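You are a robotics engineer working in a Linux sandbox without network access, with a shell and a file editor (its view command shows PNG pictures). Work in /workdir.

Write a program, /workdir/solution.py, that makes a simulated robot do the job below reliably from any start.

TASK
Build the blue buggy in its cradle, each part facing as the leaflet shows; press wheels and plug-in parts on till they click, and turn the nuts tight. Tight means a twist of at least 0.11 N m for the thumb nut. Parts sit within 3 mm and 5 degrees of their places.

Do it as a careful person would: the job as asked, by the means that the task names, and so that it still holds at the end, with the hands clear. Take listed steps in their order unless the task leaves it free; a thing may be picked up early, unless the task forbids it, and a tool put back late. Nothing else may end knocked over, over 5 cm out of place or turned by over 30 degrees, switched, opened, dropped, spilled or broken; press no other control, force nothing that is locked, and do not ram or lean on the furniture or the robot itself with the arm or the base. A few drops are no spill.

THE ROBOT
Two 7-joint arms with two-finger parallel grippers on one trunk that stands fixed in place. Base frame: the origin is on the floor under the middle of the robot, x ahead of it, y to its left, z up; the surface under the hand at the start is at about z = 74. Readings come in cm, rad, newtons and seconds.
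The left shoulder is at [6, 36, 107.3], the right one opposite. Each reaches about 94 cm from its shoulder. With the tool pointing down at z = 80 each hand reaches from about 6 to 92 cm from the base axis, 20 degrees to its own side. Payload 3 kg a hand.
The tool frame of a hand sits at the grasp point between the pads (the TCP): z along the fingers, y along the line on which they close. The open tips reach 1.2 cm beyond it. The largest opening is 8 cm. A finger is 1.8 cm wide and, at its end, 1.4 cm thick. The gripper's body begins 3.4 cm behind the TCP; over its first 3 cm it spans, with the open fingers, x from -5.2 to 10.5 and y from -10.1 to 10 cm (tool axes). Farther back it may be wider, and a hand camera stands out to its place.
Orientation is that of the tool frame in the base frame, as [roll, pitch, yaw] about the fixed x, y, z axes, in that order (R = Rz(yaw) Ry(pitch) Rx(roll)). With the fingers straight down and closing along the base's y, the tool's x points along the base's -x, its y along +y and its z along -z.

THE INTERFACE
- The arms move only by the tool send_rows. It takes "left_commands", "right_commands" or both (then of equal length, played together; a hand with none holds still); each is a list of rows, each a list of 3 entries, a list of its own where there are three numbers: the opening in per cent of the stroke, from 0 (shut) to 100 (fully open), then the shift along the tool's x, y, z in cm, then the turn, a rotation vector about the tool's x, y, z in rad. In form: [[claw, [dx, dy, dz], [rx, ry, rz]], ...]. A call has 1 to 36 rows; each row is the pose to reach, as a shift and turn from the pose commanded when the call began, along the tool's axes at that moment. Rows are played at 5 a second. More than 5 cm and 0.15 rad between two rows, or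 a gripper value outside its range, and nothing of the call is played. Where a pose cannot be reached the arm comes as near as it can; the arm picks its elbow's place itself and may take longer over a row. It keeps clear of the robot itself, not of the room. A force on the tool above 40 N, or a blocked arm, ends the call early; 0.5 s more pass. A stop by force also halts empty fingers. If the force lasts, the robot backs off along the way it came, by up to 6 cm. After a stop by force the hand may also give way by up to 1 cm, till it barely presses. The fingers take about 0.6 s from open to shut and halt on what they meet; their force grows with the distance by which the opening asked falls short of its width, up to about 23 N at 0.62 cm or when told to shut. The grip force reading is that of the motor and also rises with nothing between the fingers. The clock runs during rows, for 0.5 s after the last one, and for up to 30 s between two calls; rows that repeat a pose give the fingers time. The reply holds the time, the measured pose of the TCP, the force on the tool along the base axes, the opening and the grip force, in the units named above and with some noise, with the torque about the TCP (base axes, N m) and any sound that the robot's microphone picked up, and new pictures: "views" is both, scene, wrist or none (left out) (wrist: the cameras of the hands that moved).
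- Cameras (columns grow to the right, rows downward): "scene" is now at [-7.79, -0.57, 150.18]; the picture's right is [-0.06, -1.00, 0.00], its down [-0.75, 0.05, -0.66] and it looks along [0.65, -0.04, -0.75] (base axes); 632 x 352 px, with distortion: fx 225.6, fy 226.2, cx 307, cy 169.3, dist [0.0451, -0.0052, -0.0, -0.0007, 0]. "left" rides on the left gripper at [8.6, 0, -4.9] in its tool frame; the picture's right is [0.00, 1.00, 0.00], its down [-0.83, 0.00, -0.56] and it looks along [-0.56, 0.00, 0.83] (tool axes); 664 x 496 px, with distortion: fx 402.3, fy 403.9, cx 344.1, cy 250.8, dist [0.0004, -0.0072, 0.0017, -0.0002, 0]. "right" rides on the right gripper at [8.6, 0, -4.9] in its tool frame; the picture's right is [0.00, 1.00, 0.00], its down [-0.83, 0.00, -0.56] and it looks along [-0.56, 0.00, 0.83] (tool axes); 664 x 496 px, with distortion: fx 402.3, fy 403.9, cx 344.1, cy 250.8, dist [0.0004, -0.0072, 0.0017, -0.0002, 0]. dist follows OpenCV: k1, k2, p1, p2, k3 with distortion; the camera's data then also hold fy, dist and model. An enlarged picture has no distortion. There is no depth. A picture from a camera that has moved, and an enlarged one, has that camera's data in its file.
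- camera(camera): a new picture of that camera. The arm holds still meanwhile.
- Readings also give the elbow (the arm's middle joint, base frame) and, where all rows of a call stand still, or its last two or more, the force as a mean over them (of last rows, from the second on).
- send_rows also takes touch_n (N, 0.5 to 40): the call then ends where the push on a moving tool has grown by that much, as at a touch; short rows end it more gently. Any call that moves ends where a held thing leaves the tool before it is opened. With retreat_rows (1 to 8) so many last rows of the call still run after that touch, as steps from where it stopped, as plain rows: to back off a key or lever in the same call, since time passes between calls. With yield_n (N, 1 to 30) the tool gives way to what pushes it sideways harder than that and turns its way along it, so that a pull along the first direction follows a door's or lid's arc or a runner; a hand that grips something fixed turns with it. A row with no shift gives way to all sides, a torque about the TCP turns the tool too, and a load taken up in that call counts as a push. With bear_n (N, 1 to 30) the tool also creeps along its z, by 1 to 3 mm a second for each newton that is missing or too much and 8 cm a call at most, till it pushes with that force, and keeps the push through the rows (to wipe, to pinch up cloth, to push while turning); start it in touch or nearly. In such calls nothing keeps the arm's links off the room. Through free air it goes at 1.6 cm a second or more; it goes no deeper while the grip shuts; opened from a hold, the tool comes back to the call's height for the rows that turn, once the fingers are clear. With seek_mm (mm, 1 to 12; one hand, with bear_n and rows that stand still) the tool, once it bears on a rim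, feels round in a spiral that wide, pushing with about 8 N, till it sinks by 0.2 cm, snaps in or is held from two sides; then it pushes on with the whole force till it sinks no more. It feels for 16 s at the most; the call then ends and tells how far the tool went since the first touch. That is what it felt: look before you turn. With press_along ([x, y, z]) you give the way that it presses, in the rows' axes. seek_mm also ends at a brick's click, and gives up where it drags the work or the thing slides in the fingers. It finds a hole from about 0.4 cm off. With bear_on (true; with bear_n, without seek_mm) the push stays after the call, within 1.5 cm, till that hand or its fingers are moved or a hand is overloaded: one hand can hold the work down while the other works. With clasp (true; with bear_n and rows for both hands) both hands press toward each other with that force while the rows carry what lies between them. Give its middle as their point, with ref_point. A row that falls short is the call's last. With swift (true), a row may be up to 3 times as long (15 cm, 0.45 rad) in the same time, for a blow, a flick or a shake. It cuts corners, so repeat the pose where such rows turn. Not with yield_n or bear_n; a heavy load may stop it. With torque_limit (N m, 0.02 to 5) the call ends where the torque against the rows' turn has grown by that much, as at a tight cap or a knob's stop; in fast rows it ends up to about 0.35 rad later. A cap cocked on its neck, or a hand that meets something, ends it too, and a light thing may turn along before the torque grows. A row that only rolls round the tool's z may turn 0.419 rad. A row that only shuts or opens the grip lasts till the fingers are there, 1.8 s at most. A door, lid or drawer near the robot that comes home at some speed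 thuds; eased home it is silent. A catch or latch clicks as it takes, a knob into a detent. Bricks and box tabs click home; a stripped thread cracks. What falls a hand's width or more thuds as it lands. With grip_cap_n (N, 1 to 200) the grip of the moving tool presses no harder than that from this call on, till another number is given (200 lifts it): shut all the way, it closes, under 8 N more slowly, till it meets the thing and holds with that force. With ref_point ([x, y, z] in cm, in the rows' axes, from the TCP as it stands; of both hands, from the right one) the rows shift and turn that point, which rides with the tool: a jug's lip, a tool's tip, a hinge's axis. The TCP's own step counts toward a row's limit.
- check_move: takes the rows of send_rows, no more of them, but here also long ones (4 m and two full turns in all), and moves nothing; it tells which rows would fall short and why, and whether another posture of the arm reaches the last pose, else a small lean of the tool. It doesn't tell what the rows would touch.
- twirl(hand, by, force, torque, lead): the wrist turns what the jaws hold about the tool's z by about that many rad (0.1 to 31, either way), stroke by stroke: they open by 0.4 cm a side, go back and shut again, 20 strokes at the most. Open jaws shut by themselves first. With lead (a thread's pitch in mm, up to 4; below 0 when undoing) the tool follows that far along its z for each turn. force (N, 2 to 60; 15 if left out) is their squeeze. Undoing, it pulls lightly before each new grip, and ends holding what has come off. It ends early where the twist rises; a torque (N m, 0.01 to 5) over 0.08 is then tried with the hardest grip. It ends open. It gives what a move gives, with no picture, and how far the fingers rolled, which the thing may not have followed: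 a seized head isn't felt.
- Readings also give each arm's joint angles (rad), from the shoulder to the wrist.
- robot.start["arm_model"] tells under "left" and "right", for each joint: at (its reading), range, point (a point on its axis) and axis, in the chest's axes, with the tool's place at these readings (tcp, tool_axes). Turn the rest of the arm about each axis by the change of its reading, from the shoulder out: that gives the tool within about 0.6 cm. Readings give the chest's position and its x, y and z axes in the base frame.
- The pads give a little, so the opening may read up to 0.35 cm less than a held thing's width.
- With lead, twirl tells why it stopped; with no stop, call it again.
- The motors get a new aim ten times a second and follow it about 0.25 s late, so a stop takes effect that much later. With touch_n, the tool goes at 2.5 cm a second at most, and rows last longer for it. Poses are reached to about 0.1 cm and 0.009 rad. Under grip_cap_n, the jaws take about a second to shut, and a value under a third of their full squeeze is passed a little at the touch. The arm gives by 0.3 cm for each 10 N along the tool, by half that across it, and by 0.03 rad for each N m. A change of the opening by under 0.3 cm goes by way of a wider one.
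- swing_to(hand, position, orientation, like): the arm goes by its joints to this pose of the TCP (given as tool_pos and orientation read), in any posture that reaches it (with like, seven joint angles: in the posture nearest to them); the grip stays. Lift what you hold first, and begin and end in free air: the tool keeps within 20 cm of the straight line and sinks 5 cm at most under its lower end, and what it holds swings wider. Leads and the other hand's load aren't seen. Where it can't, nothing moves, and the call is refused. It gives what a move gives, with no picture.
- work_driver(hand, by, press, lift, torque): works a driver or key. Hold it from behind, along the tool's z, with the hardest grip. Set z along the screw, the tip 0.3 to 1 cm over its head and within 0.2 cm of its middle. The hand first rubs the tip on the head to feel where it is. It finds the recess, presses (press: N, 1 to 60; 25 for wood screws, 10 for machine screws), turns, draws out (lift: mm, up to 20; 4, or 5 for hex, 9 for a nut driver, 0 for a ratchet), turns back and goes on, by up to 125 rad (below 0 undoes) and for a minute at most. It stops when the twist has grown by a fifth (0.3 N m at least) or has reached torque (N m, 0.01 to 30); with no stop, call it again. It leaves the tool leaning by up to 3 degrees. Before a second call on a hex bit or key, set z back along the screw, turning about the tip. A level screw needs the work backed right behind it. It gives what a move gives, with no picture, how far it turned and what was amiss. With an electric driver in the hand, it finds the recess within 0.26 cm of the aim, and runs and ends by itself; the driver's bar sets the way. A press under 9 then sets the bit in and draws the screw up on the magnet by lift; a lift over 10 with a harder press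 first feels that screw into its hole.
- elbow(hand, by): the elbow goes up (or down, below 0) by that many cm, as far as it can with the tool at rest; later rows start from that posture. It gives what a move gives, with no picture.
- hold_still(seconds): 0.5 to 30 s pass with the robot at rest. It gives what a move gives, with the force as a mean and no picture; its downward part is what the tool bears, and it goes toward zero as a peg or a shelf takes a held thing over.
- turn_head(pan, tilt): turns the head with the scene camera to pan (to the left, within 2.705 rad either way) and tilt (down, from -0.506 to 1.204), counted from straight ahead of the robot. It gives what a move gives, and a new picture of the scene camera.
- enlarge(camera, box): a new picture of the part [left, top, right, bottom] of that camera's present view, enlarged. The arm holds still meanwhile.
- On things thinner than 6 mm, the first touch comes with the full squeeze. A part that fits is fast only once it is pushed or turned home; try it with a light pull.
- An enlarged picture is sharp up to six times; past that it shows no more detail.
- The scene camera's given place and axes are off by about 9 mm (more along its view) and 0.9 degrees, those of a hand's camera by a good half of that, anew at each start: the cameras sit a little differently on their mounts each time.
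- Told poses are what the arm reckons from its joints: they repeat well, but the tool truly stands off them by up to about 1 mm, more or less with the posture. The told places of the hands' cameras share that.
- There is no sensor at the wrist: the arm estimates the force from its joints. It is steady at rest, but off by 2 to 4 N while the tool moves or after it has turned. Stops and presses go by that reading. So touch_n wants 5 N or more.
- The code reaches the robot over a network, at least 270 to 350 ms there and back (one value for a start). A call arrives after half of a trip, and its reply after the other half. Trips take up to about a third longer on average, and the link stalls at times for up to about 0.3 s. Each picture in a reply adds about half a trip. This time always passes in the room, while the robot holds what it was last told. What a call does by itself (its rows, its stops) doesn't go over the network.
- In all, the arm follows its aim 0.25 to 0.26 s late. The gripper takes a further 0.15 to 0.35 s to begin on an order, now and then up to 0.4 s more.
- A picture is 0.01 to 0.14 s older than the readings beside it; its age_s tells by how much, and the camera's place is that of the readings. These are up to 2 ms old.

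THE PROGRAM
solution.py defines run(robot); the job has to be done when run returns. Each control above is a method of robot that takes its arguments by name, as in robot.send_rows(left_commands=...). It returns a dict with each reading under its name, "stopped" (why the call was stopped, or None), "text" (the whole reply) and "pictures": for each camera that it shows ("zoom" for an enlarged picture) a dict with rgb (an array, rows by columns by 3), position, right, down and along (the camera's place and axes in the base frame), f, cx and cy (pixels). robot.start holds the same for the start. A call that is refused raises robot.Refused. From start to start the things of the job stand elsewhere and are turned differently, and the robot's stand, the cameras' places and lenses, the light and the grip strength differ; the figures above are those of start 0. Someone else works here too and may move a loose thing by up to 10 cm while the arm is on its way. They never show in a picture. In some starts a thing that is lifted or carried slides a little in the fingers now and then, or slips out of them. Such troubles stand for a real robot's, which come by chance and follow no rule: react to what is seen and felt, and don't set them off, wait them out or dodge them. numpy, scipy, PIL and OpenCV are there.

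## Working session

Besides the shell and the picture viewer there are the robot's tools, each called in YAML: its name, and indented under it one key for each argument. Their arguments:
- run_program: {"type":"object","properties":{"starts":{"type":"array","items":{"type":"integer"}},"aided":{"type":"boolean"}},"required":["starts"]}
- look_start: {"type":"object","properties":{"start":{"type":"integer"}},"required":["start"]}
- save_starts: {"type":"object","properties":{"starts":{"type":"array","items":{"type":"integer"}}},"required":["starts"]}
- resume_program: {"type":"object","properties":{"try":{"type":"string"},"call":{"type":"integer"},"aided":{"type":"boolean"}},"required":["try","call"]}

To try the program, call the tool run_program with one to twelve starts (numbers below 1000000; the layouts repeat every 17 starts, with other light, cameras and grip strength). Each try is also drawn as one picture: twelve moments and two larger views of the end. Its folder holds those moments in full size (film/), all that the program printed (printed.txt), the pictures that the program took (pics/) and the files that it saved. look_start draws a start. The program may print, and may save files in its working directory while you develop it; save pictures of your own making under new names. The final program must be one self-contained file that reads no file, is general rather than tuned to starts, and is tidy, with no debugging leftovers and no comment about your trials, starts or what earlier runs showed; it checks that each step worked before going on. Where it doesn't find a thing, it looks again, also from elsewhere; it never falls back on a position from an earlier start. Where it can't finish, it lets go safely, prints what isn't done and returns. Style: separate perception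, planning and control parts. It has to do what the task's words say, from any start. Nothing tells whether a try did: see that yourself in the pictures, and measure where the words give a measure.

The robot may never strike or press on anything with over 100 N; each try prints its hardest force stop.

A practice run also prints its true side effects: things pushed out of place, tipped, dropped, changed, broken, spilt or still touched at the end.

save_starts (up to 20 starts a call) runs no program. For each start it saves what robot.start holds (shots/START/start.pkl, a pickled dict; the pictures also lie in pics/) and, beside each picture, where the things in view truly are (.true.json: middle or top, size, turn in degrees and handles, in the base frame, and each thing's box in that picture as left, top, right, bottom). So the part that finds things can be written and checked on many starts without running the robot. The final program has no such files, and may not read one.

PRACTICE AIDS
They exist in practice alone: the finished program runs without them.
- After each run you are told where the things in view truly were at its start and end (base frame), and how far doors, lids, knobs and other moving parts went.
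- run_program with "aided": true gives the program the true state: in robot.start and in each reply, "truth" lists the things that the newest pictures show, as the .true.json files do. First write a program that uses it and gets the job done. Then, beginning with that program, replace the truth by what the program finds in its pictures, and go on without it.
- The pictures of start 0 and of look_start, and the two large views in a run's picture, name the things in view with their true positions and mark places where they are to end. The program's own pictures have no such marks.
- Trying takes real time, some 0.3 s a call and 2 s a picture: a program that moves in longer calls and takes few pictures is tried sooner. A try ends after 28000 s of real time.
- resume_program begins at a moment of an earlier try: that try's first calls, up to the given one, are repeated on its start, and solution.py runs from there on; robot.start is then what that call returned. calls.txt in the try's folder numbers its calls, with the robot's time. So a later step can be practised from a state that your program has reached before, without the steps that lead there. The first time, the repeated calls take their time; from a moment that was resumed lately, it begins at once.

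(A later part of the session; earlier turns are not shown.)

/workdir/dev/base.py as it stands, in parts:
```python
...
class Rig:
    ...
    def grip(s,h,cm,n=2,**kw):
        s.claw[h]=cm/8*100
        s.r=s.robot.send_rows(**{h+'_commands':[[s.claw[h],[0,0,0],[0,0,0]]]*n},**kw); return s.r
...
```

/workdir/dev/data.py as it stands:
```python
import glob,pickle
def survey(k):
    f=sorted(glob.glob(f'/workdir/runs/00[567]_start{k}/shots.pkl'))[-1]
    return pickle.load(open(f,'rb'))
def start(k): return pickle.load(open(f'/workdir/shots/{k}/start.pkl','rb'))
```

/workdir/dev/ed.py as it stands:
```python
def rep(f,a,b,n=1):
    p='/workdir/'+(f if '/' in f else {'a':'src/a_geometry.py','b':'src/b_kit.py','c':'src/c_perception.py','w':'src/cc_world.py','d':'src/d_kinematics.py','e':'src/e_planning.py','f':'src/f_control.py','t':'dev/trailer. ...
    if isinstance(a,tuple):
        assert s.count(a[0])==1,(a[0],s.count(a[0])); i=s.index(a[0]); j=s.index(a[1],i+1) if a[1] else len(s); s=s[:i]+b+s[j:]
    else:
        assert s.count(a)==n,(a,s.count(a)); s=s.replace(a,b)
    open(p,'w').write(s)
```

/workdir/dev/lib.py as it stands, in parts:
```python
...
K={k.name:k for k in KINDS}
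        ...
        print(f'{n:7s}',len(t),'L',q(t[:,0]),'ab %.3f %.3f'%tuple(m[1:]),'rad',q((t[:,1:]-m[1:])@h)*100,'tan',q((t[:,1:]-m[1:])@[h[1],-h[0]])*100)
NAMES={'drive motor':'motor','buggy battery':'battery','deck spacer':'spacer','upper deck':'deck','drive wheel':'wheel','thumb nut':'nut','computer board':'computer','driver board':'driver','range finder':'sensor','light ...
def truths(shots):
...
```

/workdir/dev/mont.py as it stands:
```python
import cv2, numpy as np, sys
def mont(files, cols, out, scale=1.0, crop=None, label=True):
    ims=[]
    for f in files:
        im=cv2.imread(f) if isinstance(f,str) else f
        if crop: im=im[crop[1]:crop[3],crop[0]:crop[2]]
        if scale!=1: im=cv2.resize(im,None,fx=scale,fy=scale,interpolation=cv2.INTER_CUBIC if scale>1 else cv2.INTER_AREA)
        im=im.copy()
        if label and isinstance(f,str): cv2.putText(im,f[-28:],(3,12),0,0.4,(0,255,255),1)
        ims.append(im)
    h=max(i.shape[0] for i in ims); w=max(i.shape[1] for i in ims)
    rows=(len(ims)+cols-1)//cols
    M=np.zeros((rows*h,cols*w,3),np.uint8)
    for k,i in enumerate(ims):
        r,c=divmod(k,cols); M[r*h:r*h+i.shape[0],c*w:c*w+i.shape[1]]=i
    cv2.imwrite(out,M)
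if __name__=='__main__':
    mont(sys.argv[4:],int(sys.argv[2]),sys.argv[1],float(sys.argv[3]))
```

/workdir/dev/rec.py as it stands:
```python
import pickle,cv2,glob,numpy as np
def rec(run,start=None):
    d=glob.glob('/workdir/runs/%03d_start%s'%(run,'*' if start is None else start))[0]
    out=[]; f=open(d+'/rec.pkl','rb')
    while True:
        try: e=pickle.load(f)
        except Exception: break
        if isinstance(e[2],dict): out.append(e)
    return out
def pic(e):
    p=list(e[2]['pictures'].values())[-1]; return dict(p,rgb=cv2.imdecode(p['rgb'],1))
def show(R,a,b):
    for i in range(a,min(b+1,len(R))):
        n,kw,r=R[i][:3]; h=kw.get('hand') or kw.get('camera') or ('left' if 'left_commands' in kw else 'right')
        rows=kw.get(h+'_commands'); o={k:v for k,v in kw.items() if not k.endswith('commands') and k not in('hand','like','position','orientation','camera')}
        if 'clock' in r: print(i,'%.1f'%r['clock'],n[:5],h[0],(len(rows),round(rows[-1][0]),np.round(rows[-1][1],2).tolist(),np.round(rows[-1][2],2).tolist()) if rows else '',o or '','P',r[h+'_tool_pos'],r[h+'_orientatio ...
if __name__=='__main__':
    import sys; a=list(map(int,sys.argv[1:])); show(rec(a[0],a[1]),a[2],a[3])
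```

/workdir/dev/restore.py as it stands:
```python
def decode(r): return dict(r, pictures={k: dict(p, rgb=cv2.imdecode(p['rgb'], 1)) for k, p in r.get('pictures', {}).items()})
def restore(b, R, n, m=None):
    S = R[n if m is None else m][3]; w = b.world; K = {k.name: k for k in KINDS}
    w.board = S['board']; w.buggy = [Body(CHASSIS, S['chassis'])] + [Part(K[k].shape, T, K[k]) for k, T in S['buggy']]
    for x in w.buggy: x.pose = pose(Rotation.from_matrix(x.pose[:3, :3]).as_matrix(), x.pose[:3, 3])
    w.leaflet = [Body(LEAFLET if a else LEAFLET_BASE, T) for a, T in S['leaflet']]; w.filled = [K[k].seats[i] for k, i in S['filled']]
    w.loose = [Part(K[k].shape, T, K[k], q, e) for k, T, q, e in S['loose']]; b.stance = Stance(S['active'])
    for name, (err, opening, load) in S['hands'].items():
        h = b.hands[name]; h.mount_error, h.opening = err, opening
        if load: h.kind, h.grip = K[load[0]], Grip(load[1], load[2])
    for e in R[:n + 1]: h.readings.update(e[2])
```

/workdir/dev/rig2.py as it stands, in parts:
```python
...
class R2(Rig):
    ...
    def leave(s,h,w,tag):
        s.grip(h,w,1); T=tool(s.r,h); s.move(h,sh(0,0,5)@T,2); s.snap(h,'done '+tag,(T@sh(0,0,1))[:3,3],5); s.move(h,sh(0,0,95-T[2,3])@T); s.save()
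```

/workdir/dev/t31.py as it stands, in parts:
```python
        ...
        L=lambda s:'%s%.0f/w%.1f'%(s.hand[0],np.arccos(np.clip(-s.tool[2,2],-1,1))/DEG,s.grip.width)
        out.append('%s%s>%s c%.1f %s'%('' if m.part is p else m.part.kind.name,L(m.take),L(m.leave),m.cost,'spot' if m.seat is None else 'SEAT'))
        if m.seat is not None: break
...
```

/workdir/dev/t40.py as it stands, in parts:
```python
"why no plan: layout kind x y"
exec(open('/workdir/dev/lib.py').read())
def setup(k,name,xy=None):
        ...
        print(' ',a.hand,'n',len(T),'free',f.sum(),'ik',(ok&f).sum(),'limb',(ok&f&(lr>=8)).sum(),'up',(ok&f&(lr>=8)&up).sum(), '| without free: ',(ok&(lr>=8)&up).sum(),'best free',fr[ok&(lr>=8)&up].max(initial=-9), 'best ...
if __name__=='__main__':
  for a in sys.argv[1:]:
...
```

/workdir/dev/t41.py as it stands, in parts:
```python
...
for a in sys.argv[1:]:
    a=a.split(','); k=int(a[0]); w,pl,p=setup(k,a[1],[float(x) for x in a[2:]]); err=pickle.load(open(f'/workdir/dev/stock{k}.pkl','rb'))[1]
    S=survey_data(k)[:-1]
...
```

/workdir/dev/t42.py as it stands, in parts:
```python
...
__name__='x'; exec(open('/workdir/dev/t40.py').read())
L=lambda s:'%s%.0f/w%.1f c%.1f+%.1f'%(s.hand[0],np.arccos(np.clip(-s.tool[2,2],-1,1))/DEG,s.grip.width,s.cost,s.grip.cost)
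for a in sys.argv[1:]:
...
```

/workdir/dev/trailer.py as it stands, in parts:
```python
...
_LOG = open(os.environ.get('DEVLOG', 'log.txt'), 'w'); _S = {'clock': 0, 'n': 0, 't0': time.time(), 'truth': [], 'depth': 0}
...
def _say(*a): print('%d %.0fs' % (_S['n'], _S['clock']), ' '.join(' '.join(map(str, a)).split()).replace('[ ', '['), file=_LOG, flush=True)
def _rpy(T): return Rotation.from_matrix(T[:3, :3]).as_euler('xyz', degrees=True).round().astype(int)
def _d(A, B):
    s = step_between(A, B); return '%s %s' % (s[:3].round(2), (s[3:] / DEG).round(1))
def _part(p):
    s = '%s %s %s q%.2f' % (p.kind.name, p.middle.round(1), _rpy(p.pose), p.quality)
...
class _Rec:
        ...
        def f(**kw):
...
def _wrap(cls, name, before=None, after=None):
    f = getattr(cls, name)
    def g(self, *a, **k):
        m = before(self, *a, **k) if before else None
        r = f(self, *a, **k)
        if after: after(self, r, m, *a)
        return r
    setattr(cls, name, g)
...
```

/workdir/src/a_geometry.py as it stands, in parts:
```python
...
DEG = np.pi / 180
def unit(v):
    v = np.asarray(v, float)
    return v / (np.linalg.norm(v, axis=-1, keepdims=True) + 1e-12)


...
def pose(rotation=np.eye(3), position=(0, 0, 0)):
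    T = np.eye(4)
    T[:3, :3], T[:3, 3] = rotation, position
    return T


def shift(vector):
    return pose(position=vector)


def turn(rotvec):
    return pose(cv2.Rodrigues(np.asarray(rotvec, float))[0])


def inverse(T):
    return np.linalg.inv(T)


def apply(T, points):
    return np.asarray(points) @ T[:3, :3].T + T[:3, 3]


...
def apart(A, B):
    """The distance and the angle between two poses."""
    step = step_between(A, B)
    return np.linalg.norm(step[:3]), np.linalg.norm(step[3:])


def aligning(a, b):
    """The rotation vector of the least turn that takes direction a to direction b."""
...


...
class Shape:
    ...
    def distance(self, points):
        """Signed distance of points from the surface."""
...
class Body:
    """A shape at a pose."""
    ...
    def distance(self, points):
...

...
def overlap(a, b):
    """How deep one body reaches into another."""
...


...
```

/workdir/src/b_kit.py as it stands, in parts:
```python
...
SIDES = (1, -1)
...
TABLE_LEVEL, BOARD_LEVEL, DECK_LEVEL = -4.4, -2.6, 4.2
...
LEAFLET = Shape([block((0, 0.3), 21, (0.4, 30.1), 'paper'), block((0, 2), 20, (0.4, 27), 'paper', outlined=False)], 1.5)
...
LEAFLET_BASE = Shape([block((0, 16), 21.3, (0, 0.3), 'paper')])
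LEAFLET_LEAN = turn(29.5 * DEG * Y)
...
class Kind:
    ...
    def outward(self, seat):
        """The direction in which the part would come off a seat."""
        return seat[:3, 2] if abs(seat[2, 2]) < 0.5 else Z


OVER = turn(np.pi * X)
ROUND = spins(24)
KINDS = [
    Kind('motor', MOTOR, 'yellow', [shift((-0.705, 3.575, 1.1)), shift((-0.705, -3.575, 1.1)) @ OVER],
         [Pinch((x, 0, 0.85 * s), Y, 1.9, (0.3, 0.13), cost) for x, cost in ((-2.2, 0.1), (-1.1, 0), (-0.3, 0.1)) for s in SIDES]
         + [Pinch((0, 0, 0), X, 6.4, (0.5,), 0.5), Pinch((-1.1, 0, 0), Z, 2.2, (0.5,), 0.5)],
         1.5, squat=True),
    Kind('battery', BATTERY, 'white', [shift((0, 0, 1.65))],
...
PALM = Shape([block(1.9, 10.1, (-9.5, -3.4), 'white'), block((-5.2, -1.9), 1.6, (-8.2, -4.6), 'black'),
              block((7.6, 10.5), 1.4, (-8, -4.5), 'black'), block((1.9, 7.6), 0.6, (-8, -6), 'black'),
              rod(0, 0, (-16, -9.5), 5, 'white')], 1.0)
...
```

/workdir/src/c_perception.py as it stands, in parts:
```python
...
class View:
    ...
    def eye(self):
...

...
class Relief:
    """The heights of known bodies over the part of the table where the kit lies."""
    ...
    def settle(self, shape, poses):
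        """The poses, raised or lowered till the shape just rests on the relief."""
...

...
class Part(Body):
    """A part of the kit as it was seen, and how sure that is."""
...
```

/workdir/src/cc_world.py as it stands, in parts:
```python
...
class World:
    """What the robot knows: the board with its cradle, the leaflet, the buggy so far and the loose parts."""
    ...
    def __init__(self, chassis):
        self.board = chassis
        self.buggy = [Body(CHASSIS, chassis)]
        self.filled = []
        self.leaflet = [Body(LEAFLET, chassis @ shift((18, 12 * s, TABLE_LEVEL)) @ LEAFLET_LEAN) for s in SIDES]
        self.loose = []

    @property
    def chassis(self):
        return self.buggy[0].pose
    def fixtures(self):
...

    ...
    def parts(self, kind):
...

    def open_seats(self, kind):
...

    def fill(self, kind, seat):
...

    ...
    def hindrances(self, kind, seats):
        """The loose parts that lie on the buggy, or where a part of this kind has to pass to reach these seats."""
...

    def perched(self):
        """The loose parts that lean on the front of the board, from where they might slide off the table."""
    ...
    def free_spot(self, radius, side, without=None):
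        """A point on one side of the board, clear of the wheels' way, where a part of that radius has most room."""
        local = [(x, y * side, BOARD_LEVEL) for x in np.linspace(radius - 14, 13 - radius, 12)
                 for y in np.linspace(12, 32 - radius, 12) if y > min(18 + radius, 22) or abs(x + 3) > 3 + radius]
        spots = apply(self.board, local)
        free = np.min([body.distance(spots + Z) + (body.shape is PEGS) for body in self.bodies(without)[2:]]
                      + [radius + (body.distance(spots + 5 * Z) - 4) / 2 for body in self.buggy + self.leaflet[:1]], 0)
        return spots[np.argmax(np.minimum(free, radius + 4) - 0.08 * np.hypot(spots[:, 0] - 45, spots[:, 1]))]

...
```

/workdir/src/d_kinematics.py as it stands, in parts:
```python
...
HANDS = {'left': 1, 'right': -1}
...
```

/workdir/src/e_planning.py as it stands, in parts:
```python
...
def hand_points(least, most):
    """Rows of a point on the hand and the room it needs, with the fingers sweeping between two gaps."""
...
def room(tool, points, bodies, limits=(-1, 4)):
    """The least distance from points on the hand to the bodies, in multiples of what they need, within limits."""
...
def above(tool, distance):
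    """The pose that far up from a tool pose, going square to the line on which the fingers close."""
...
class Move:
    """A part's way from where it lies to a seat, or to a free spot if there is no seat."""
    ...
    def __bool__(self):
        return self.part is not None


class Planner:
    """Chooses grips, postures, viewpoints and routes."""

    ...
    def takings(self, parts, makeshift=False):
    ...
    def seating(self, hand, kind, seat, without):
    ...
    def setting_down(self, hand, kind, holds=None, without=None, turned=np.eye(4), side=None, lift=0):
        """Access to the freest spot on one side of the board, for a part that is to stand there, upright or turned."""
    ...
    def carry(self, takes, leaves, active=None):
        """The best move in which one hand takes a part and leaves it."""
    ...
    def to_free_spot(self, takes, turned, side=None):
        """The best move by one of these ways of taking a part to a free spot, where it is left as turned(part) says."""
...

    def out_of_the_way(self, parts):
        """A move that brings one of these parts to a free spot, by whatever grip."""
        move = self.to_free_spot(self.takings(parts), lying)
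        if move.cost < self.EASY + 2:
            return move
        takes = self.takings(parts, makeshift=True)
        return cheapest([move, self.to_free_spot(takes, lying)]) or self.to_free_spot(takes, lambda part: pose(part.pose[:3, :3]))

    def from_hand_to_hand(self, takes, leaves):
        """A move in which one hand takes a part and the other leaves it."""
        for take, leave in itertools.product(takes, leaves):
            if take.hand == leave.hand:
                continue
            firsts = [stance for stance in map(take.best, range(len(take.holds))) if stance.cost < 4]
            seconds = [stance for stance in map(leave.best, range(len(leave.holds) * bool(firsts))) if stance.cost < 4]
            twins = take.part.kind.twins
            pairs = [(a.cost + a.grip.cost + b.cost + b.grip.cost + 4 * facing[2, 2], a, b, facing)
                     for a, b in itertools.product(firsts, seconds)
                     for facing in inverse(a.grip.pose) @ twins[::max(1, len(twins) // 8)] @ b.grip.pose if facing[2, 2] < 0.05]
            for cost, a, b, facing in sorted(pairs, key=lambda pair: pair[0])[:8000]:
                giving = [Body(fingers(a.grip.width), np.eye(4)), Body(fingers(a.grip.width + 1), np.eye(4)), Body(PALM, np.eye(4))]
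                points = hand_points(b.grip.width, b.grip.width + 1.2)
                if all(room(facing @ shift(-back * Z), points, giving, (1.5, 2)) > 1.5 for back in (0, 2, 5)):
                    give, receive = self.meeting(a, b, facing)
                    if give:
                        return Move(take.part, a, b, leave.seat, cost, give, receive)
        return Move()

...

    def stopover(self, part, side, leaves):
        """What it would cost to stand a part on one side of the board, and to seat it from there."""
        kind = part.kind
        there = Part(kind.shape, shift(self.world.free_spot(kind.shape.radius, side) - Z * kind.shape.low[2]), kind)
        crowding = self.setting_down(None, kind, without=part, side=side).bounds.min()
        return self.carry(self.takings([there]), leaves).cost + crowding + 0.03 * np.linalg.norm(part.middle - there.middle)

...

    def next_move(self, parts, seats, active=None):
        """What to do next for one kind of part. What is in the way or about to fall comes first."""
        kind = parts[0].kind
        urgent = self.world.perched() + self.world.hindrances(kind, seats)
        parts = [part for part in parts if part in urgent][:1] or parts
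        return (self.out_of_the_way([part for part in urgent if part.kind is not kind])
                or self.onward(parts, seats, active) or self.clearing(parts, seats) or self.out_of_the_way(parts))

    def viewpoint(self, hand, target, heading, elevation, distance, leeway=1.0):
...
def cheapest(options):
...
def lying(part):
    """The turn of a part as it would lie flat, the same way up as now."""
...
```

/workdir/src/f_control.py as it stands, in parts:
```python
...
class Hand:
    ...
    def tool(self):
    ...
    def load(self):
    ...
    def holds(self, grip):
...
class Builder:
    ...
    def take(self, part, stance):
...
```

```bash
cd /workdir && cat > dev/t51.py <<'EOF'
"drop coverage at edges: seed count"
exec(open('/workdir/dev/lib.py').read())
F={'motor':[Y,-Y,Z],'battery':[Y,Z],'spacer':[X,X,Z],'deck':[Z],'nut':[X,-Z,Z,(0.6,0,0.8),(0.6,0,0.8)],'wheel':[-Z,Z],'computer':[-Z,Z,Z],'driver':[Z,Y,(0,1,1.4),(1,0,-1),(0,1,-1)],'sensor':[X,-X,Z],'strip':[Y,Z,-Z]}
def case(seed):
    rnd=np.random.default_rng(seed); k=rnd.integers(17); c,err,b,l,P=pickle.load(open(f'/workdir/dev/stock{k}.pkl','rb'))
    name=rnd.choice([x.name for x in KINDS for s in x.seats]); kind=K[name]; up=F[name][rnd.integers(len(F[name]))]
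    w=World(c); w.leaflet=[Body(LEAFLET,l),Body(LEAFLET_BASE,l@inverse(LEAFLET_LEAN))]; i=KINDS.index(kind)
    for kk in KINDS[:i]:
        for s in kk.seats: w.fill(kk,s)
    j=rnd.integers(len(kind.seats))
    for s in kind.seats[:j]+kind.seats[j+1:]: w.fill(kind,s)
    w.loose=[Part(K[n].shape,T,K[n]) for n,T in P if KINDS.index(K[n])>i]; w.loose=[p for p in w.loose if p not in w.perched()]
    where=rnd.choice(['front','front','left','right','back','cradle','cradle'])
    for _ in range(200):
        R_=turn(Z*rnd.uniform(0,7))@turn(aligning(unit(up)+1e-6,Z))@shift(-kind.shape.middle); sk=apply(R_,kind.shape.skin); lo,hi=sk.min(0),sk.max(0); g=rnd.choice([0.02,0.3,1])
        z=TABLE_LEVEL-lo[2]
        if where=='front': q=(-15-g-hi[0],rnd.uniform(-33,33),z)
        if where=='back': q=(17+g-lo[0],rnd.uniform(-33,33),z)
        if where=='left': q=(rnd.uniform(-14,16),34+g-lo[1],z)
        if where=='right': q=(rnd.uniform(-14,16),-34-g-hi[1],z)
        if where=='cradle':
            a=rnd.uniform(0,7)
            for r in np.arange(4,20,0.2):
                q=(r*np.cos(a),r*np.sin(a),BOARD_LEVEL-lo[2]); p=Part(kind.shape,c@shift(q)@R_,kind)
                if all(overlap(p,o)<-g for o in w.buggy+w.fixtures()[2:3]): break
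        p=Part(kind.shape,c@shift(q)@R_,kind)
        if q[0]>-19.5 and all(overlap(p,o)<-0.05 for o in w.loose+w.fixtures()[3:]): break
    w.loose.append(p); return w,Planner(start_data(k),w),p,'%d L%d %s %s %s %s g%.1f'%(seed,k,name,where,np.round(q[:2],1),np.array(up),g)
def play(seed):
    w,pl,p,tag=case(seed); t=time.time(); out=[]; rel=Relief(w.fixtures(),w.board[:3,3])
    for it in range(5):
        m=pl.next_move([p],w.open_seats(p.kind))
        if not m: out.append('NONE'); break
        L=lambda s:'%s%.0f/w%.1f'%(s.hand[0],np.arccos(np.clip(-s.tool[2,2],-1,1))/DEG,s.grip.width)
        out.append('%s%s>%s c%.1f %s'%('' if m.part is p else m.part.kind.name,L(m.take),L(m.leave),m.cost,'spot' if m.seat is None else 'SEAT'))
        if m.seat is not None: break
        pl.tried.append(m.leave)
        m.part.pose=rel.settle(m.part.shape,(shift((m.leave.tool@inverse(m.leave.grip.pose))[:3,3])@lying(replace(m.part,pose=m.leave.tool@inverse(m.leave.grip.pose))))[None])[0]
    print('ok  ' if 'SEAT' in out[-1] else 'FAIL',tag,out,'%.0fs'%(time.time()-t),flush=True)
if __name__=='__main__':
    for s in (range(int(sys.argv[1]),int(sys.argv[1])+int(sys.argv[2])) if len(sys.argv)==3 else map(int,sys.argv[1].split(','))): play(s)
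EOF
(timeout 560 python dev/t51.py 0 60 > /tmp/c0.txt 2>&1 &) ; timeout 560 python dev/t51.py 100 60 > /tmp/c1.txt 2>&1; sleep 3; cat /tmp/c0.txt /tmp/c1.txt | grep -c "^ok"; cat /tmp/c0.txt /tmp/c1.txt | grep -v "^ok" | cut -c1-220
```

```text
93
FAIL 3 L13 motor front [-18.6 -22.5] [0. 1. 0.] g0.3 ['deckr0/w1.4>r0/w1.4 c1.6 spot', 'deckr0/w1.4>r0/w1.4 c1.4 spot', 'deckr0/w3.8>r0/w3.8 c1.7 spot', 'deckr0/w1.4>r0/w1.4 c1.7 spot', 'wheelr34/w5.8>r34/w5.8 c2.0 spot'
FAIL 16 L9 nut cradle [-1.8 -4.7] [0.6 0.  0.8] g0.0 ['NONE'] 13s
FAIL 20 L15 spacer cradle [-8.7  2.5] [1. 0. 0.] g0.0 ['NONE'] 23s
FAIL 29 L15 motor front [-17.2 -24.5] [-0. -1. -0.] g0.3 ['r23/w6.4>r23/w6.4 c1.9 spot', 'l11/w2.2>l11/w2.2 c1.0 spot', 'r11/w2.2>r11/w2.2 c1.1 spot', 'l11/w2.2>l11/w2.2 c1.1 spot', 'r11/w2.2>r11/w2.2 c1.2 spot'] 5s
FAIL 33 L14 nut cradle [-3.8 -5.6] [-0. -0. -1.] g1.0 ['NONE'] 15s
FAIL 34 L1 motor front [-16.6  -1. ] [0. 1. 0.] g0.0 ['r15/w6.4>r15/w6.4 c1.5 spot', 'r11/w2.2>r11/w2.2 c1.5 spot', 'r11/w6.4>r11/w6.4 c1.6 spot', 'l11/w2.2>l11/w2.2 c1.6 spot', 'r11/w2.2>r11/w2.2 c2.1 spot'] 8s
FAIL 39 L16 nut cradle [-3.7 -4.7] [-0. -0. -1.] g0.0 ['NONE'] 17s
FAIL 103 L9 spacer cradle [-0.4 -5.4] [1. 0. 0.] g0.0 ['NONE'] 24s
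FAIL 105 L4 wheel back [20.2 18.9] [0. 0. 1.] g0.3 ['NONE'] 13s
FAIL 113 L4 motor cradle [-10.2  -0.8] [0. 0. 1.] g0.0 ['stripl11/w1.2>l11/w1.2 c0.8 spot', 'stripl0/w5.6>l0/w5.6 c0.5 spot', 'stripl0/w1.2>l0/w1.2 c0.3 spot', 'stripl11/w1.2>l11/w1.2 c0.6 spot', 'stripl0/w1.2>l0/w1.2 c0
FAIL 126 L5 motor back [ 20.2 -26.1] [0. 1. 0.] g0.3 ['r30/w2.0>r30/w2.0 c2.5 spot', 'l0/w6.4>l0/w6.4 c0.9 spot', 'l0/w2.2>l0/w2.2 c0.7 spot', 'r11/w2.2>r11/w2.2 c1.6 spot', 'l0/w6.4>l0/w6.4 c1.1 spot'] 6s
FAIL 147 L0 strip back [19.7 18.2] [0. 0. 1.] g0.3 ['NONE'] 6s
FAIL 150 L8 motor front [-18.1 -25.9] [-0. -1. -0.] g1.0 ['r22/w6.4>r22/w6.4 c2.1 spot', 'r0/w2.2>r0/w2.2 c1.2 spot', 'r11/w6.4>r11/w6.4 c1.0 spot', 'r11/w2.2>r11/w2.2 c1.3 spot', 'r11/w2.2>r11/w2.2 c1.4 spot'] 5s
```

```bash
cd /workdir && cat > /tmp/e.py <<'EOF'
import sys; sys.path.insert(0,'/workdir/dev')
from ed import rep
rep('b','''        return seat[:3, 2] if abs(seat[2, 2]) < 0.5 else Z
''','''        return seat[:3, 2] if abs(seat[2, 2]) < 0.5 else Z

    def standing(self, seat):
        """The turn in which the part best stands on the board on its way to a seat."""
        return OVER if seat[2, 2] < -0.5 else np.eye(4)
''')
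rep('e',('    def stopover(','    def next_move'),'''    def stopover(self, part, turned, side, leaves):
        """What it would cost to stand a part on one side of the board, and to seat it from there."""
        kind = part.kind
        there = Part(kind.shape, shift(self.world.free_spot(kind.shape.radius, side) - Z * kind.shape.low[2]) @ turned, kind)
        crowding = self.setting_down(None, kind, None, part, turned, side).bounds.min()
        return self.carry(self.takings([there]), leaves).cost + crowding + 0.03 * np.linalg.norm(part.middle - there.middle)

    def onward(self, parts, seats, active=None):
        """The simplest move that brings one of these like parts to one of the seats, or nearer to that."""
        kind, takes = parts[0].kind, self.takings(parts)
        leaves = [self.seating(hand, kind, seat, parts[0] if len(parts) == 1 else None) for seat in seats for hand in HANDS]
        direct = self.carry(takes, leaves, active)
        if direct.cost < self.EASY:
            return direct
        upright = kind.standing(seats[0])
        costs = {side: self.stopover(parts[0], upright, side, leaves) for side in SIDES}
        side = min(costs, key=costs.get)
        if costs[side] >= direct.cost - 2:
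            return direct
        best = cheapest([direct, self.to_free_spot(takes, lambda part: upright, side)])
        if best.cost > self.EASY:
            spots = [self.setting_down(hand, kind, turned=upright) for hand in HANDS]
            best = cheapest([best, self.from_hand_to_hand(takes, leaves + spots)])
        if best.cost > self.EASY and (shifted := self.to_free_spot(takes, lying, side)):
            shifted.cost += 3 if apart(shifted.take.tool, shifted.leave.tool)[0] > 8 else 10
            best = cheapest([best, shifted])
        return best

    def supposing(self, **changes):
        """A planner for a world that differs from the known one."""
        planner = copy.copy(self)
        planner.world = copy.copy(self.world)
        vars(planner.world).update(changes)
        return planner

    def clearing(self, parts, seats):
        """A move that takes away a loose part which keeps the hands from these parts or from their seats."""
        move = self.supposing(loose=[]).onward(parts[:1], seats) or self.supposing(loose=[]).out_of_the_way(parts[:1])
        stances = [stance for stance in (move.take, move.leave) if stance]
        in_the_way = [part for part in self.world.loose if part is not move.part and any(
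            room(stance.tool, hand_points(stance.grip.width, stance.opening), [part]) < 2 for stance in stances)]
        return self.supposing(reserved=[Body(PALM, stance.tool) for stance in stances]).out_of_the_way(in_the_way)

''')
rep('w','''        self.loose = []

''','''        self.loose = []
        self.reserved = []

''')
rep('w','''        """A point on one side of the board, clear of the wheels' way, where a part of that radius has most room."""''',
'''        """A point on one side of the board where a part of that radius has most room, clear of the wheels' way and reserved room."""''')
rep('w','for body in self.buggy + self.leaflet[:1]], 0)','for body in self.buggy + self.leaflet[:1]]\n                      + [body.distance(spots + 3 * Z) - 1 for body in self.reserved], 0)')
EOF
python /tmp/e.py && (python dev/t51.py 3,29,34,113 > /tmp/c0.txt 2>&1 &) ; cd /workdir; python dev/t51.py 126,150,33,16,20; sleep 5; cat /tmp/c0.txt
```

```text
FAIL 126 L5 motor back [ 20.2 -26.1] [0. 1. 0.] g0.3 ['deckr0/w3.8>r0/w3.8 c1.2 spot', 'deckr0/w1.4>r0/w1.4 c0.8 spot', 'deckr0/w1.4>r0/w1.4 c0.9 spot', 'deckl0/w1.4>l0/w1.4 c1.7 spot', 'r30/w2.0>r30/w2.0 c2.5 spot'] 27s
ok   150 L8 motor front [-18.1 -25.9] [-0. -1. -0.] g1.0 ['l45/w6.4>r0/w1.9 c0.4 SEAT'] 3s
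FAIL 33 L14 nut cradle [-3.8 -5.6] [-0. -0. -1.] g1.0 ['NONE'] 35s
FAIL 16 L9 nut cradle [-1.8 -4.7] [0.6 0.  0.8] g0.0 ['NONE'] 31s
FAIL 20 L15 spacer cradle [-8.7  2.5] [1. 0. 0.] g0.0 ['NONE'] 35s
FAIL 3 L13 motor front [-18.6 -22.5] [0. 1. 0.] g0.3 ['deckr0/w1.4>r0/w1.4 c2.0 spot', 'deckr0/w1.4>r0/w1.4 c2.2 spot', 'deckr0/w3.8>r0/w3.8 c2.5 spot', 'deckr0/w1.4>r0/w1.4 c2.4 spot', 'wheelr34/w5.8>r34/w5.8 c2.5 spot'] 127s
ok   29 L15 motor front [-17.2 -24.5] [-0. -1. -0.] g0.3 ['r45/w6.4>r23/w6.4 c3.8 spot', 'l0/w1.9>l0/w1.9 c0.6 SEAT'] 3s
FAIL 53 L12 motor cradle [7.7 7. ] [0. 0. 1.] g0.0 ['r22/w1.9>r22/w1.9 c1.2 spot', 'l0/w1.9>l0/w1.9 c0.6 spot', 'l0/w1.9>l0/w1.9 c0.5 spot', 'r11/w1.9>r11/w1.9 c0.4 spot', 'l0/w1.9>l0/w1.9 c0.6 spot'] 6s
ok   54 L5 spacer right [-11.4 -35.9] [1. 0. 0.] g0.0 ['l22/w1.2>r56/w1.2 c1.9 SEAT'] 15s
ok   55 L16 driver cradle [-10.5  -3.3] [ 1  0 -1] g1.0 ['l45/w3.4>l0/w3.4 c1.8 spot', 'l34/w1.6>l56/w1.6 c2.6 SEAT'] 5s
ok   56 L6 wheel cradle [-8.8 -6.9] [-0. -0. -1.] g1.0 ['l15/w5.8>l15/w5.8 c1.2 spot', 'l0/w5.8>r45/w5.8 c-1.1 SEAT'] 35s
ok   57 L1 wheel cradle [-10.6   4.3] [0. 0. 1.] g1.0 ['l56/w5.8>l34/w5.8 c5.1 SEAT'] 4s
ok   58 L8 spacer cradle [ 8.2 -3.1] [1. 0. 0.] g0.0 ['l15/w3.8>l15/w3.8 c1.8 spot', 'l22/w1.2>l68/w1.2 c4.2 SEAT'] 51s
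ok   59 L13 nut back [ 18.  -20.7] [0.6 0.  0.8] g0.0 ['r0/w2.2>r0/w2.2 c2.5 spot', 'l0/w2.0>l0/w2.0 c1.1 SEAT'] 18s
```

```bash
cd /workdir && sleep 20; cat > /tmp/t.py <<'EOF'
__name__='x'
exec(open('/workdir/dev/t51.py').read())
for seed in map(int,sys.argv[1:]):
    w,pl,p,tag=case(seed); print(tag); rel=Relief(w.fixtures(),w.board[:3,3]); loc=lambda v:apply(inverse(w.board),v).round(1)
    print([(q.kind.name,*loc(q.middle)[:2].tolist()) for q in w.loose if loc(q.middle)[1]*loc(p.middle)[1]>0])
    for it in range(4):
        print('  urgent',[q.kind.name for q in w.perched()],[q.kind.name for q in w.hindrances(p.kind,w.open_seats(p.kind))])
        m=pl.next_move([p],w.open_seats(p.kind))
        if not m or m.seat is not None: print(m.cost); break
        a=loc(m.part.middle); pl.tried.append(m.leave)
        m.part.pose=rel.settle(m.part.shape,(shift((m.leave.tool@inverse(m.leave.grip.pose))[:3,3])@lying(replace(m.part,pose=m.leave.tool@inverse(m.leave.grip.pose))))[None])[0]
        print(m.part.kind.name,a,'->',loc(m.part.middle),m.cost)
EOF
(python /tmp/t.py 3 > /tmp/c2.txt 2>&1 &); python /tmp/t.py 126 113; wait; sleep 30; cat /tmp/c2.txt
```

```text
126 L5 motor back [ 20.2 -26.1] [0. 1. 0.] g0.3
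[('deck', 8.2, -13.5), ('computer', -0.4, -29.3), ('wheel', -13.9, -29.7), ('motor', 20.2, -26.1)]
  urgent [] []
deck [  8.2 -13.5  -1. ] -> [  4.4 -22.3  -1.1] 1.246961488882534
  urgent [] []
deck [  4.4 -22.3  -1.1] -> [  4.4 -22.3  -1.1] 0.8250843990021635
  urgent [] []
deck [  4.4 -22.3  -1.1] -> [  4.4 -22.3  -1.1] 0.8528453047366956
  urgent [] []
deck [  4.4 -22.3  -1.1] -> [-2.7 22.3 -1.1] 1.7361454983440607
113 L4 motor cradle [-10.2  -0.8] [0. 0. 1.] g0.0
[('deck', 7.0, -15.1), ('computer', 5.4, -34.9), ('wheel', -14.9, -28.7), ('driver', -11.5, -6.9), ('sensor', -6.4, -37.9), ('spacer', 9.0, -0.1), ('motor', -10.2, -0.8)]
  urgent [] []
strip [ 6.  19.8 -1.8] -> [-7.2 27.5 -1.8] 0.9313050531852872
  urgent [] []
driver [-11.5  -6.9  -1.5] -> [ -9.1 -15.1  -1.4] 0.9885631084835673
  urgent [] []
motor [-10.2  -0.8  -1.5] -> [-10.3  15.   -1.5] 1.800103484252403
  urgent [] []
0.9280156322544808
3 L13 motor front [-18.6 -22.5] [0. 1. 0.] g0.3
[('deck', -0.5, -24.8), ('computer', -1.0, -38.3), ('wheel', -14.8, -26.6), ('driver', 17.1, -27.9), ('sensor', 7.7, -39.2), ('spacer', 11.0, -4.5), ('motor', -18.6, -22.5)]
  urgent [] []
deck [ -0.5 -24.8  -1. ] -> [ -0.1 -22.3  -1.1] 1.9848836177063818
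  urgent [] []
deck [ -0.1 -22.3  -1.1] -> [ -0.1 -22.3  -1.1] 2.1554384639216146
  urgent [] []
deck [ -0.1 -22.3  -1.1] -> [ -0.1 -22.3  -1.1] 2.513110071085909
  urgent [] []
deck [ -0.1 -22.3  -1.1] -> [ -0.1 -22.3  -1.1] 2.436719635153811
```

```bash
cd /workdir && cat > /tmp/e.py <<'EOF'
import sys; sys.path.insert(0,'/workdir/dev')
from ed import rep
rep('e',('    def out_of_the_way(','    def from_hand_to_hand'),'''    def shifting(self, takes, turned, side=None):
        """Like to_free_spot, where the point is that the part gets to another place."""
        moves = filter(None, (self.to_free_spot([take], turned, side) for take in takes))
        return cheapest([Move()] + [move.dearer(7 * (apart(move.take.tool, move.leave.tool)[0] < 6)) for move in moves])

    def out_of_the_way(self, parts):
        """A move that brings one of these parts to a free spot, by whatever grip."""
        move = self.shifting(self.takings(parts), lying)
        if move.cost < self.EASY + 2:
            return move
        takes = self.takings(parts, makeshift=True)
        return cheapest([move, self.shifting(takes, lying)]) or self.shifting(takes, lambda part: pose(part.pose[:3, :3]))

''')
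rep('e',('        if best.cost > self.EASY and (shifted :=','        return best'),'''        if best.cost > self.EASY:
            best = cheapest([best, self.shifting(takes, lying, side).dearer(3)])
''')
rep('e','''        return self.part is not None
''','''        return self.part is not None

    def dearer(self, extra):
        return replace(self, cost=self.cost + extra)
''')
rep('e','''        return (self.out_of_the_way([part for part in urgent if part.kind is not kind])
                or self.onward(parts, seats, active) or self.clearing(parts, seats) or self.out_of_the_way(parts))
''','''        return (self.out_of_the_way([part for part in urgent if part.kind is not kind]) or self.onward(parts, seats, active)
                or cheapest([self.clearing(parts, seats), self.out_of_the_way(parts).dearer(1 + len(self.tried))]))
''')
EOF
python /tmp/e.py && (python dev/t51.py 3,126,53,34 > /tmp/c2.txt 2>&1 &) ; cd /workdir; cat > /tmp/t.py <<'EOF'
__name__='x'
exec(open('/workdir/dev/t51.py').read())
def nm(b): return b.kind.name if hasattr(b,'kind') else [k for k,v in globals().items() if v is b.shape][0]
from collections import Counter
for seed in map(int,sys.argv[1:]):
    w,pl,p,tag=case(seed); print(tag)
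    for mk in False,True:
      for a in pl.takings([p],mk)[:1]:
        idx=np.argwhere(np.isfinite(a.costs)); T=a.tools[tuple(idx.T)]
        pts=[hand_points(a.holds[i].width+.1,min(8,a.holds[i].width+.7)) for i,_ in idx]
        fr=np.array([[room(above(t,h),q,a.obstacles,(-3,2)) for h in (0,2,5)] for t,q in zip(T,pts)])
        k=fr.min(1).argmax(); print('  n',len(T),'free at pose',(fr[:,0]>1).sum(),'and above',(fr.min(1)>1).sum(),'best',fr[k])
        back=[min(room(t@shift(-h*Z),q,a.obstacles,(-3,2)) for h in (1,2,3,5))>1 for t,q,f in zip(T,pts,fr) if f[0]>1]; print('   back along tool',sum(back))
EOF
python /tmp/t.py 33 16 20 103 39; cat /tmp/c2.txt
```

```text
33 L14 nut cradle [-3.8 -5.6] [-0. -0. -1.] g1.0
  n 1416 free at pose 1 and above 0 best [-0.   -0.2  -1.25]
   back along tool 1
  n 1856 free at pose 4 and above 0 best [-0.08  0.88  2.  ]
   back along tool 4
16 L9 nut cradle [-1.8 -4.7] [0.6 0.  0.8] g0.0
  n 1258 free at pose 0 and above 0 best [-3. -3. -3.]
   back along tool 0
  n 1418 free at pose 0 and above 0 best [-1.49 -1.91 -0.39]
   back along tool 0
20 L15 spacer cradle [-8.7  2.5] [1. 0. 0.] g0.0
  n 920 free at pose 0 and above 0 best [-0.81  0.92  2.  ]
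   back along tool 0
  n 1356 free at pose 0 and above 0 best [0.63 2.   2.  ]
   back along tool 0
103 L9 spacer cradle [-0.4 -5.4] [1. 0. 0.] g0.0
  n 920 free at pose 0 and above 0 best [-3. -3. -3.]
   back along tool 0
  n 1322 free at pose 0 and above 0 best [-1.77 -1.58  2.  ]
   back along tool 0
39 L16 nut cradle [-3.7 -4.7] [-0. -0. -1.] g0.0
  n 1416 free at pose 0 and above 0 best [-3. -3. -3.]
   back along tool 0
  n 1856 free at pose 0 and above 0 best [-0.53 -1.59 -1.04]
   back along tool 0
```

```bash
cd /workdir && cat /tmp/c2.txt; cat > /tmp/t.py <<'EOF'
import glob,re
tot=0;st=0;ws=0
for f in sorted(glob.glob('/workdir/runs/*/log.txt')):
    L=open(f).read().split('\n'); n=sum(' gap ' in l for l in L); tot+=n; st+=n>10; ws+=n>10 and any('slipped' in l for l in L)
    for i,l in enumerate(L):
        if 'slipped' in l:
            g=[x for x in L[:i] if ' gap ' in x][-1]; pl=[x for x in L[:i] if 'PLAN' in x][-1]; k=pl.split()[3]
            fo=[x for x in L[i:i+12] if 'found '+k in x]
            print(f.split('/')[3],k,'calls',int(l.split()[0])-int(g.split()[0]),'dt',int(l.split()[1][:-1])-int(g.split()[1][:-1]),re.findall(r'\[.*?\]',pl)[0],re.findall(r'\[.*?\]',fo[0])[:2] if fo else None)
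print(tot,st,ws)
EOF
python /tmp/t.py
```

```text
017_start15 nut calls 2 dt 4 [70.8 35.3 74.5] ['[68.6 23.6 74.9]', '[90 0 -68]']
017_start15 nut calls 2 dt 3 [45.9 -3.6 83.6] ['[28.7 18.6 75.2]', '[-107 -11 -87]']
018_start1 battery calls 1 dt 2 [29.5 29.9 77.4] ['[34.4 31.8 77.5]', '[0 0 35]']
018_start1 spacer calls 2 dt 4 [62.6 39. 75.9] ['[69.3 29.9 74.6]', '[-90 0 -18]']
018_start13 deck calls 2 dt 5 [42.6 -33.8 77.4] ['[44.6 -27. 77.4]', '[0 0 -84]']
018_start32 motor calls 1 dt 2 [41.5 -12.4 77. ] ['[41.6 -12.5 77. ]', '[180 0 -1]']
018_start4 motor calls 2 dt 3 [36.6 14.3 76.9] ['[30.8 12.4 77.4]', '[90 0 19]']
019_start17 sensor calls 2 dt 6 [71.8 -36.2 75.2] ['[69.4 -24.8 77. ]', '[0 0 173]']
019_start32 nut calls 1 dt 2 [63.3 10.6 76.3] ['[63.2 10.5 76.3]', '[0 0 120]']
019_start32 nut calls 2 dt 5 [70.9 35.2 74.3] ['[58.7 9.3 76.3]', '[0 0 -25]']
019_start32 sensor calls 2 dt 6 [59.1 -22.6 77.2] ['[51.3 -7.7 77.1]', '[0 0 -114]']
020_start19 nut calls 1 dt 1 [55.8 44. 74.6] ['[55.7 43.9 74.6]', '[0 0 38]']
021_start26 sensor calls 2 dt 6 [46.8 -5.6 77.3] ['[48.8 -1.2 77.2]', '[0 0 114]']
021_start28 nut calls 13 dt 27 [48.4 -1.1 83.5] ['[49.3 6.9 76.6]', '[6 34 11]']
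021_start28 nut calls 2 dt 4 [44.4 -3.4 82.5] ['[52.2 -0.6 76.3]', '[0 0 144]']
021_start29 nut calls 2 dt 4 [59. 33.7 74.5] ['[56.2 8.1 76.3]', '[0 0 -16]']
021_start29 nut calls 1 dt 2 [41.7 -1.5 76.3] ['[41.5 -1.3 76.3]', '[0 0 -118]']
021_start39 nut calls 2 dt 5 [45.7 23. 76.4] ['[40.4 16.4 76.3]', '[0 0 -1]']
026_start36 nut calls 5 dt 11 [25. 30.3 74.5] ['[47.8 25.1 76.3]', '[0 0 43]']
026_start36 wheel calls 3 dt 7 [30.7 0.8 76.4] ['[48.8 -9. 76.4]', '[0 0 -50]']
026_start47 motor calls 1 dt 2 [36.6 4.5 76.8] ['[31.4 3.9 76.8]', '[0 0 14]']
026_start47 sensor calls 2 dt 4 [50.7 -48.1 74.8] None
026_start47 sensor calls 4 dt 9 [50.7 -48.1 74.8] None
026_start47 sensor calls 5 dt 10 [50.7 -48.1 74.8] None
026_start47 sensor calls 6 dt 11 [50.7 -48.1 74.8] None
026_start47 sensor calls 7 dt 12 [50.7 -48.1 74.8] None
026_start47 sensor calls 8 dt 13 [50.7 -48.1 74.8] None
026_start47 sensor calls 9 dt 15 [50.7 -48.1 74.8] None
026_start47 sensor calls 10 dt 16 [50.7 -48.1 74.8] None
026_start47 sensor calls 11 dt 17 [50.7 -48.1 74.8] None
026_start47 sensor calls 12 dt 18 [50.7 -48.1 74.8] None
026_start47 sensor calls 13 dt 19 [50.7 -48.1 74.8] None
026_start47 sensor calls 14 dt 20 [50.7 -48.1 74.8] None
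026_start68 spacer calls 2 dt 4 [44.3 25.9 77.6] ['[50.7 18.4 76.3]', '[-2 -90 166]']
026_start68 nut calls 1 dt 2 [55.1 14.7 76.3] ['[56. 15. 76.3]', '[0 0 -14]']
030_start41 strip calls 3 dt 8 [41.5 44.2 74.8] None
030_start42 spacer calls 2 dt 4 [50. 28. 77.6] ['[80.3 11.6 75.9]', '[0 0 39]']
030_start43 deck calls 1 dt 2 [64.9 -9.3 77.3] ['[64.6 -9.2 77.3]', '[0 0 64]']
030_start43 deck calls 2 dt 5 [64.6 -9.2 77.3] ['[63. 0.6 77.9]', '[-6 2 -149]']
030_start43 deck calls 2 dt 4 [63. 0.5 77.9] ['[61.8 -4.6 77.3]', '[0 0 -23]']
030_start43 deck calls 2 dt 4 [62.5 -11.4 77.4] ['[61.8 -4.6 77.3]', '[0 0 -23]']
030_start43 computer calls 2 dt 4 [58. -28. 74.9] ['[58.6 -8.3 76.7]', '[0 0 -61]']
030_start43 sensor calls 1 dt 2 [46.9 -5.8 77.3] ['[46.9 -5.8 77.2]', '[0 0 -151]']
030_start56 computer calls 2 dt 5 [42.5 -23.2 76.7] ['[43. -7.2 76.7]', '[0 0 60]']
030_start56 driver calls 2 dt 6 [56.4 7.5 76.8] ['[53.9 7.5 76.8]', '[0 0 166]']
033_start100 motor calls 1 dt 2 [41.6 -12.4 76.8] ['[36.8 -11.7 76.7]', '[180 0 4]']
033_start100 nut calls 1 dt 1 [37.8 18.1 76.3] ['[37.8 18.3 76.2]', '[0 0 -86]']
033_start100 driver calls 2 dt 5 [47.3 -26. 76.9] ['[50.2 -8.7 76.8]', '[0 0 -41]']
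033_start104 nut calls 1 dt 2 [45.8 -11. 76.4] ['[45.6 -11.3 76.3]', '[180 0 -41]']
033_start108 spacer calls 1 dt 2 [33.9 29.8 77.6] ['[33.9 29.8 77.6]', '[180 0 72]']
033_start108 computer calls 2 dt 6 [55.7 -30. 75.8] ['[53.9 -9.3 76.6]', '[0 0 -111]']
033_start108 sensor calls 2 dt 4 [47.4 -19.1 77.2] ['[47.4 -13.8 77.2]', '[0 0 48]']
034_start113 nut calls 1 dt 2 [29.2 25.1 76.3] ['[28.9 25.2 76.3]', '[0 0 -156]']
034_start113 strip calls 1 dt 3 [40.9 29.4 76.4] None
042_start204 computer calls 1 dt 3 [46.2 -4.6 76.7] ['[46.8 -5.4 76.7]', '[0 0 -100]']
042_start206 deck calls 1 dt 2 [50.1 -9. 77.3] ['[50.4 -9. 77.3]', '[0 0 0]']
042_start206 nut calls 1 dt 2 [36. 42.5 74.5] ['[32.4 42.8 74.5]', '[-180 0 -166]']
042_start206 nut calls 2 dt 3 [24.9 30.3 74.5] ['[27. 27.1 74.7]', '[-30 -22 112]']
042_start207 deck calls 1 dt 2 [38.3 -37.1 77.2] None
042_start208 nut calls 1 dt 1 [32.8 18.1 76.3] ['[32.9 18.1 76.3]', '[0 0 -103]']
042_start208 nut calls 1 dt 2 [32.9 18.1 76.3] ['[30.7 20.4 76.3]', '[-180 0 -45]']
042_start210 nut calls 2 dt 5 [33.7 35.5 76.2] ['[49.3 18. 76.3]', '[0 0 -13]']
1912 78 26
```

```bash
cd /workdir && cat > /tmp/e.py <<'EOF'
import sys; sys.path.insert(0,'/workdir/dev')
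from ed import rep
rep('f','''            except Trouble as trouble:
                print(f'Setback: {trouble}.')''','''            except (Trouble, ValueError) as trouble:
                print(f'Setback: {trouble}.')''')
rep('f','''        """Fills all seats of a kind. After trouble it frees the hands, looks round and plans anew."""''','''        """Fills all seats of a kind. After trouble, or a view that defies fitting, it frees the hands, looks round and plans anew."""''')
rep('f','except (Trouble, Stuck) as trouble:','except Exception as trouble:')
rep('t',"_wrap(Trouble, '__init__', lambda s, m: _say('TROUBLE', m))","""_wrap(Trouble, '__init__', lambda s, m: _say('TROUBLE', m))
_print = print
def print(*a, **k):
    if not k and sys.exc_info()[1] is not None and not isinstance(sys.exc_info()[1], (Trouble, Stuck)): _LOG.write('CRASH ' + traceback.format_exc()); _print('CRASH')
    _print(*a, **k)""")
EOF
python /tmp/e.py; cat /tmp/c2.txt; cat dev/t22.py; pgrep -fa t51
```

```text
ok   3 L13 motor front [-18.6 -22.5] [0. 1. 0.] g0.3 ['wheelr34/w5.8>r34/w5.8 c2.2 spot', 'l34/w2.2>r34/w6.4 c1.8 spot', 'l0/w1.9>l0/w1.9 c1.4 SEAT'] 29s
exec(open('/workdir/dev/lib.py').read())
def desc(s):
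    T=s.tool; return '%s lean %2.0f w%.1f+%.1f c%.1f+%.1f'%(s.hand[0],np.arccos(np.clip(-T[2,2],-1,1))/DEG,s.grip.width,s.opening-s.grip.width,s.cost,s.grip.cost)
for k in map(int,sys.argv[2:]):
    c,err,b,l,P=pickle.load(open(f'/workdir/dev/stock{k}.pkl','rb'))
    w=World(c); w.leaflet=[Body(LEAFLET,l),Body(LEAFLET_BASE,l@inverse(LEAFLET_LEAN))]; w.loose=[Part(K[n].shape,T,K[n]) for n,T in P]
    pl=Planner(start_data(k),w); active=None; t0=time.time()
    for kind in KINDS:
        seats=list(kind.seats)
        for it in range(8):
            parts=[p for p in w.loose if p.kind is kind]
            if not parts or not seats: break
            t=time.time(); m=pl.next_move(parts,seats,active)
            if not m.part: print(k,kind.name,'NO PLAN',[(p.middle,rpy(p.pose)) for p in parts],'%.1fs'%(time.time()-t)); break
            if m.cost>float(sys.argv[1]) or m.seat is None or m.give: print(k,m.part.kind.name,(m.part.middle-c[:3,3]).round(),'|',desc(m.take),'|',desc(m.leave),'SPOT' if m.seat is None else m.seat[:2,3],'HANDOVER %.1f'%m.give.cost if m.give else '','%.1fs'%(time.time()-t))
            active=m.leave.hand
            if m.seat is None: m.part.pose=Relief(w.fixtures(),c[:3,3]).settle(m.part.shape,levelled(m.part.shape,m.leave.tool@inverse(m.leave.grip.pose))[None])[0]
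            else: w.loose.remove(m.part); seats=[s for s in seats if s is not m.seat]; w.buggy.append(Body(kind.shape,c@m.seat))
        for s in seats: w.buggy.append(Body(kind.shape,c@s))
        w.loose=[p for p in w.loose if p.kind is not kind]
    print(k,'%.0fs'%(time.time()-t0),flush=True)
```

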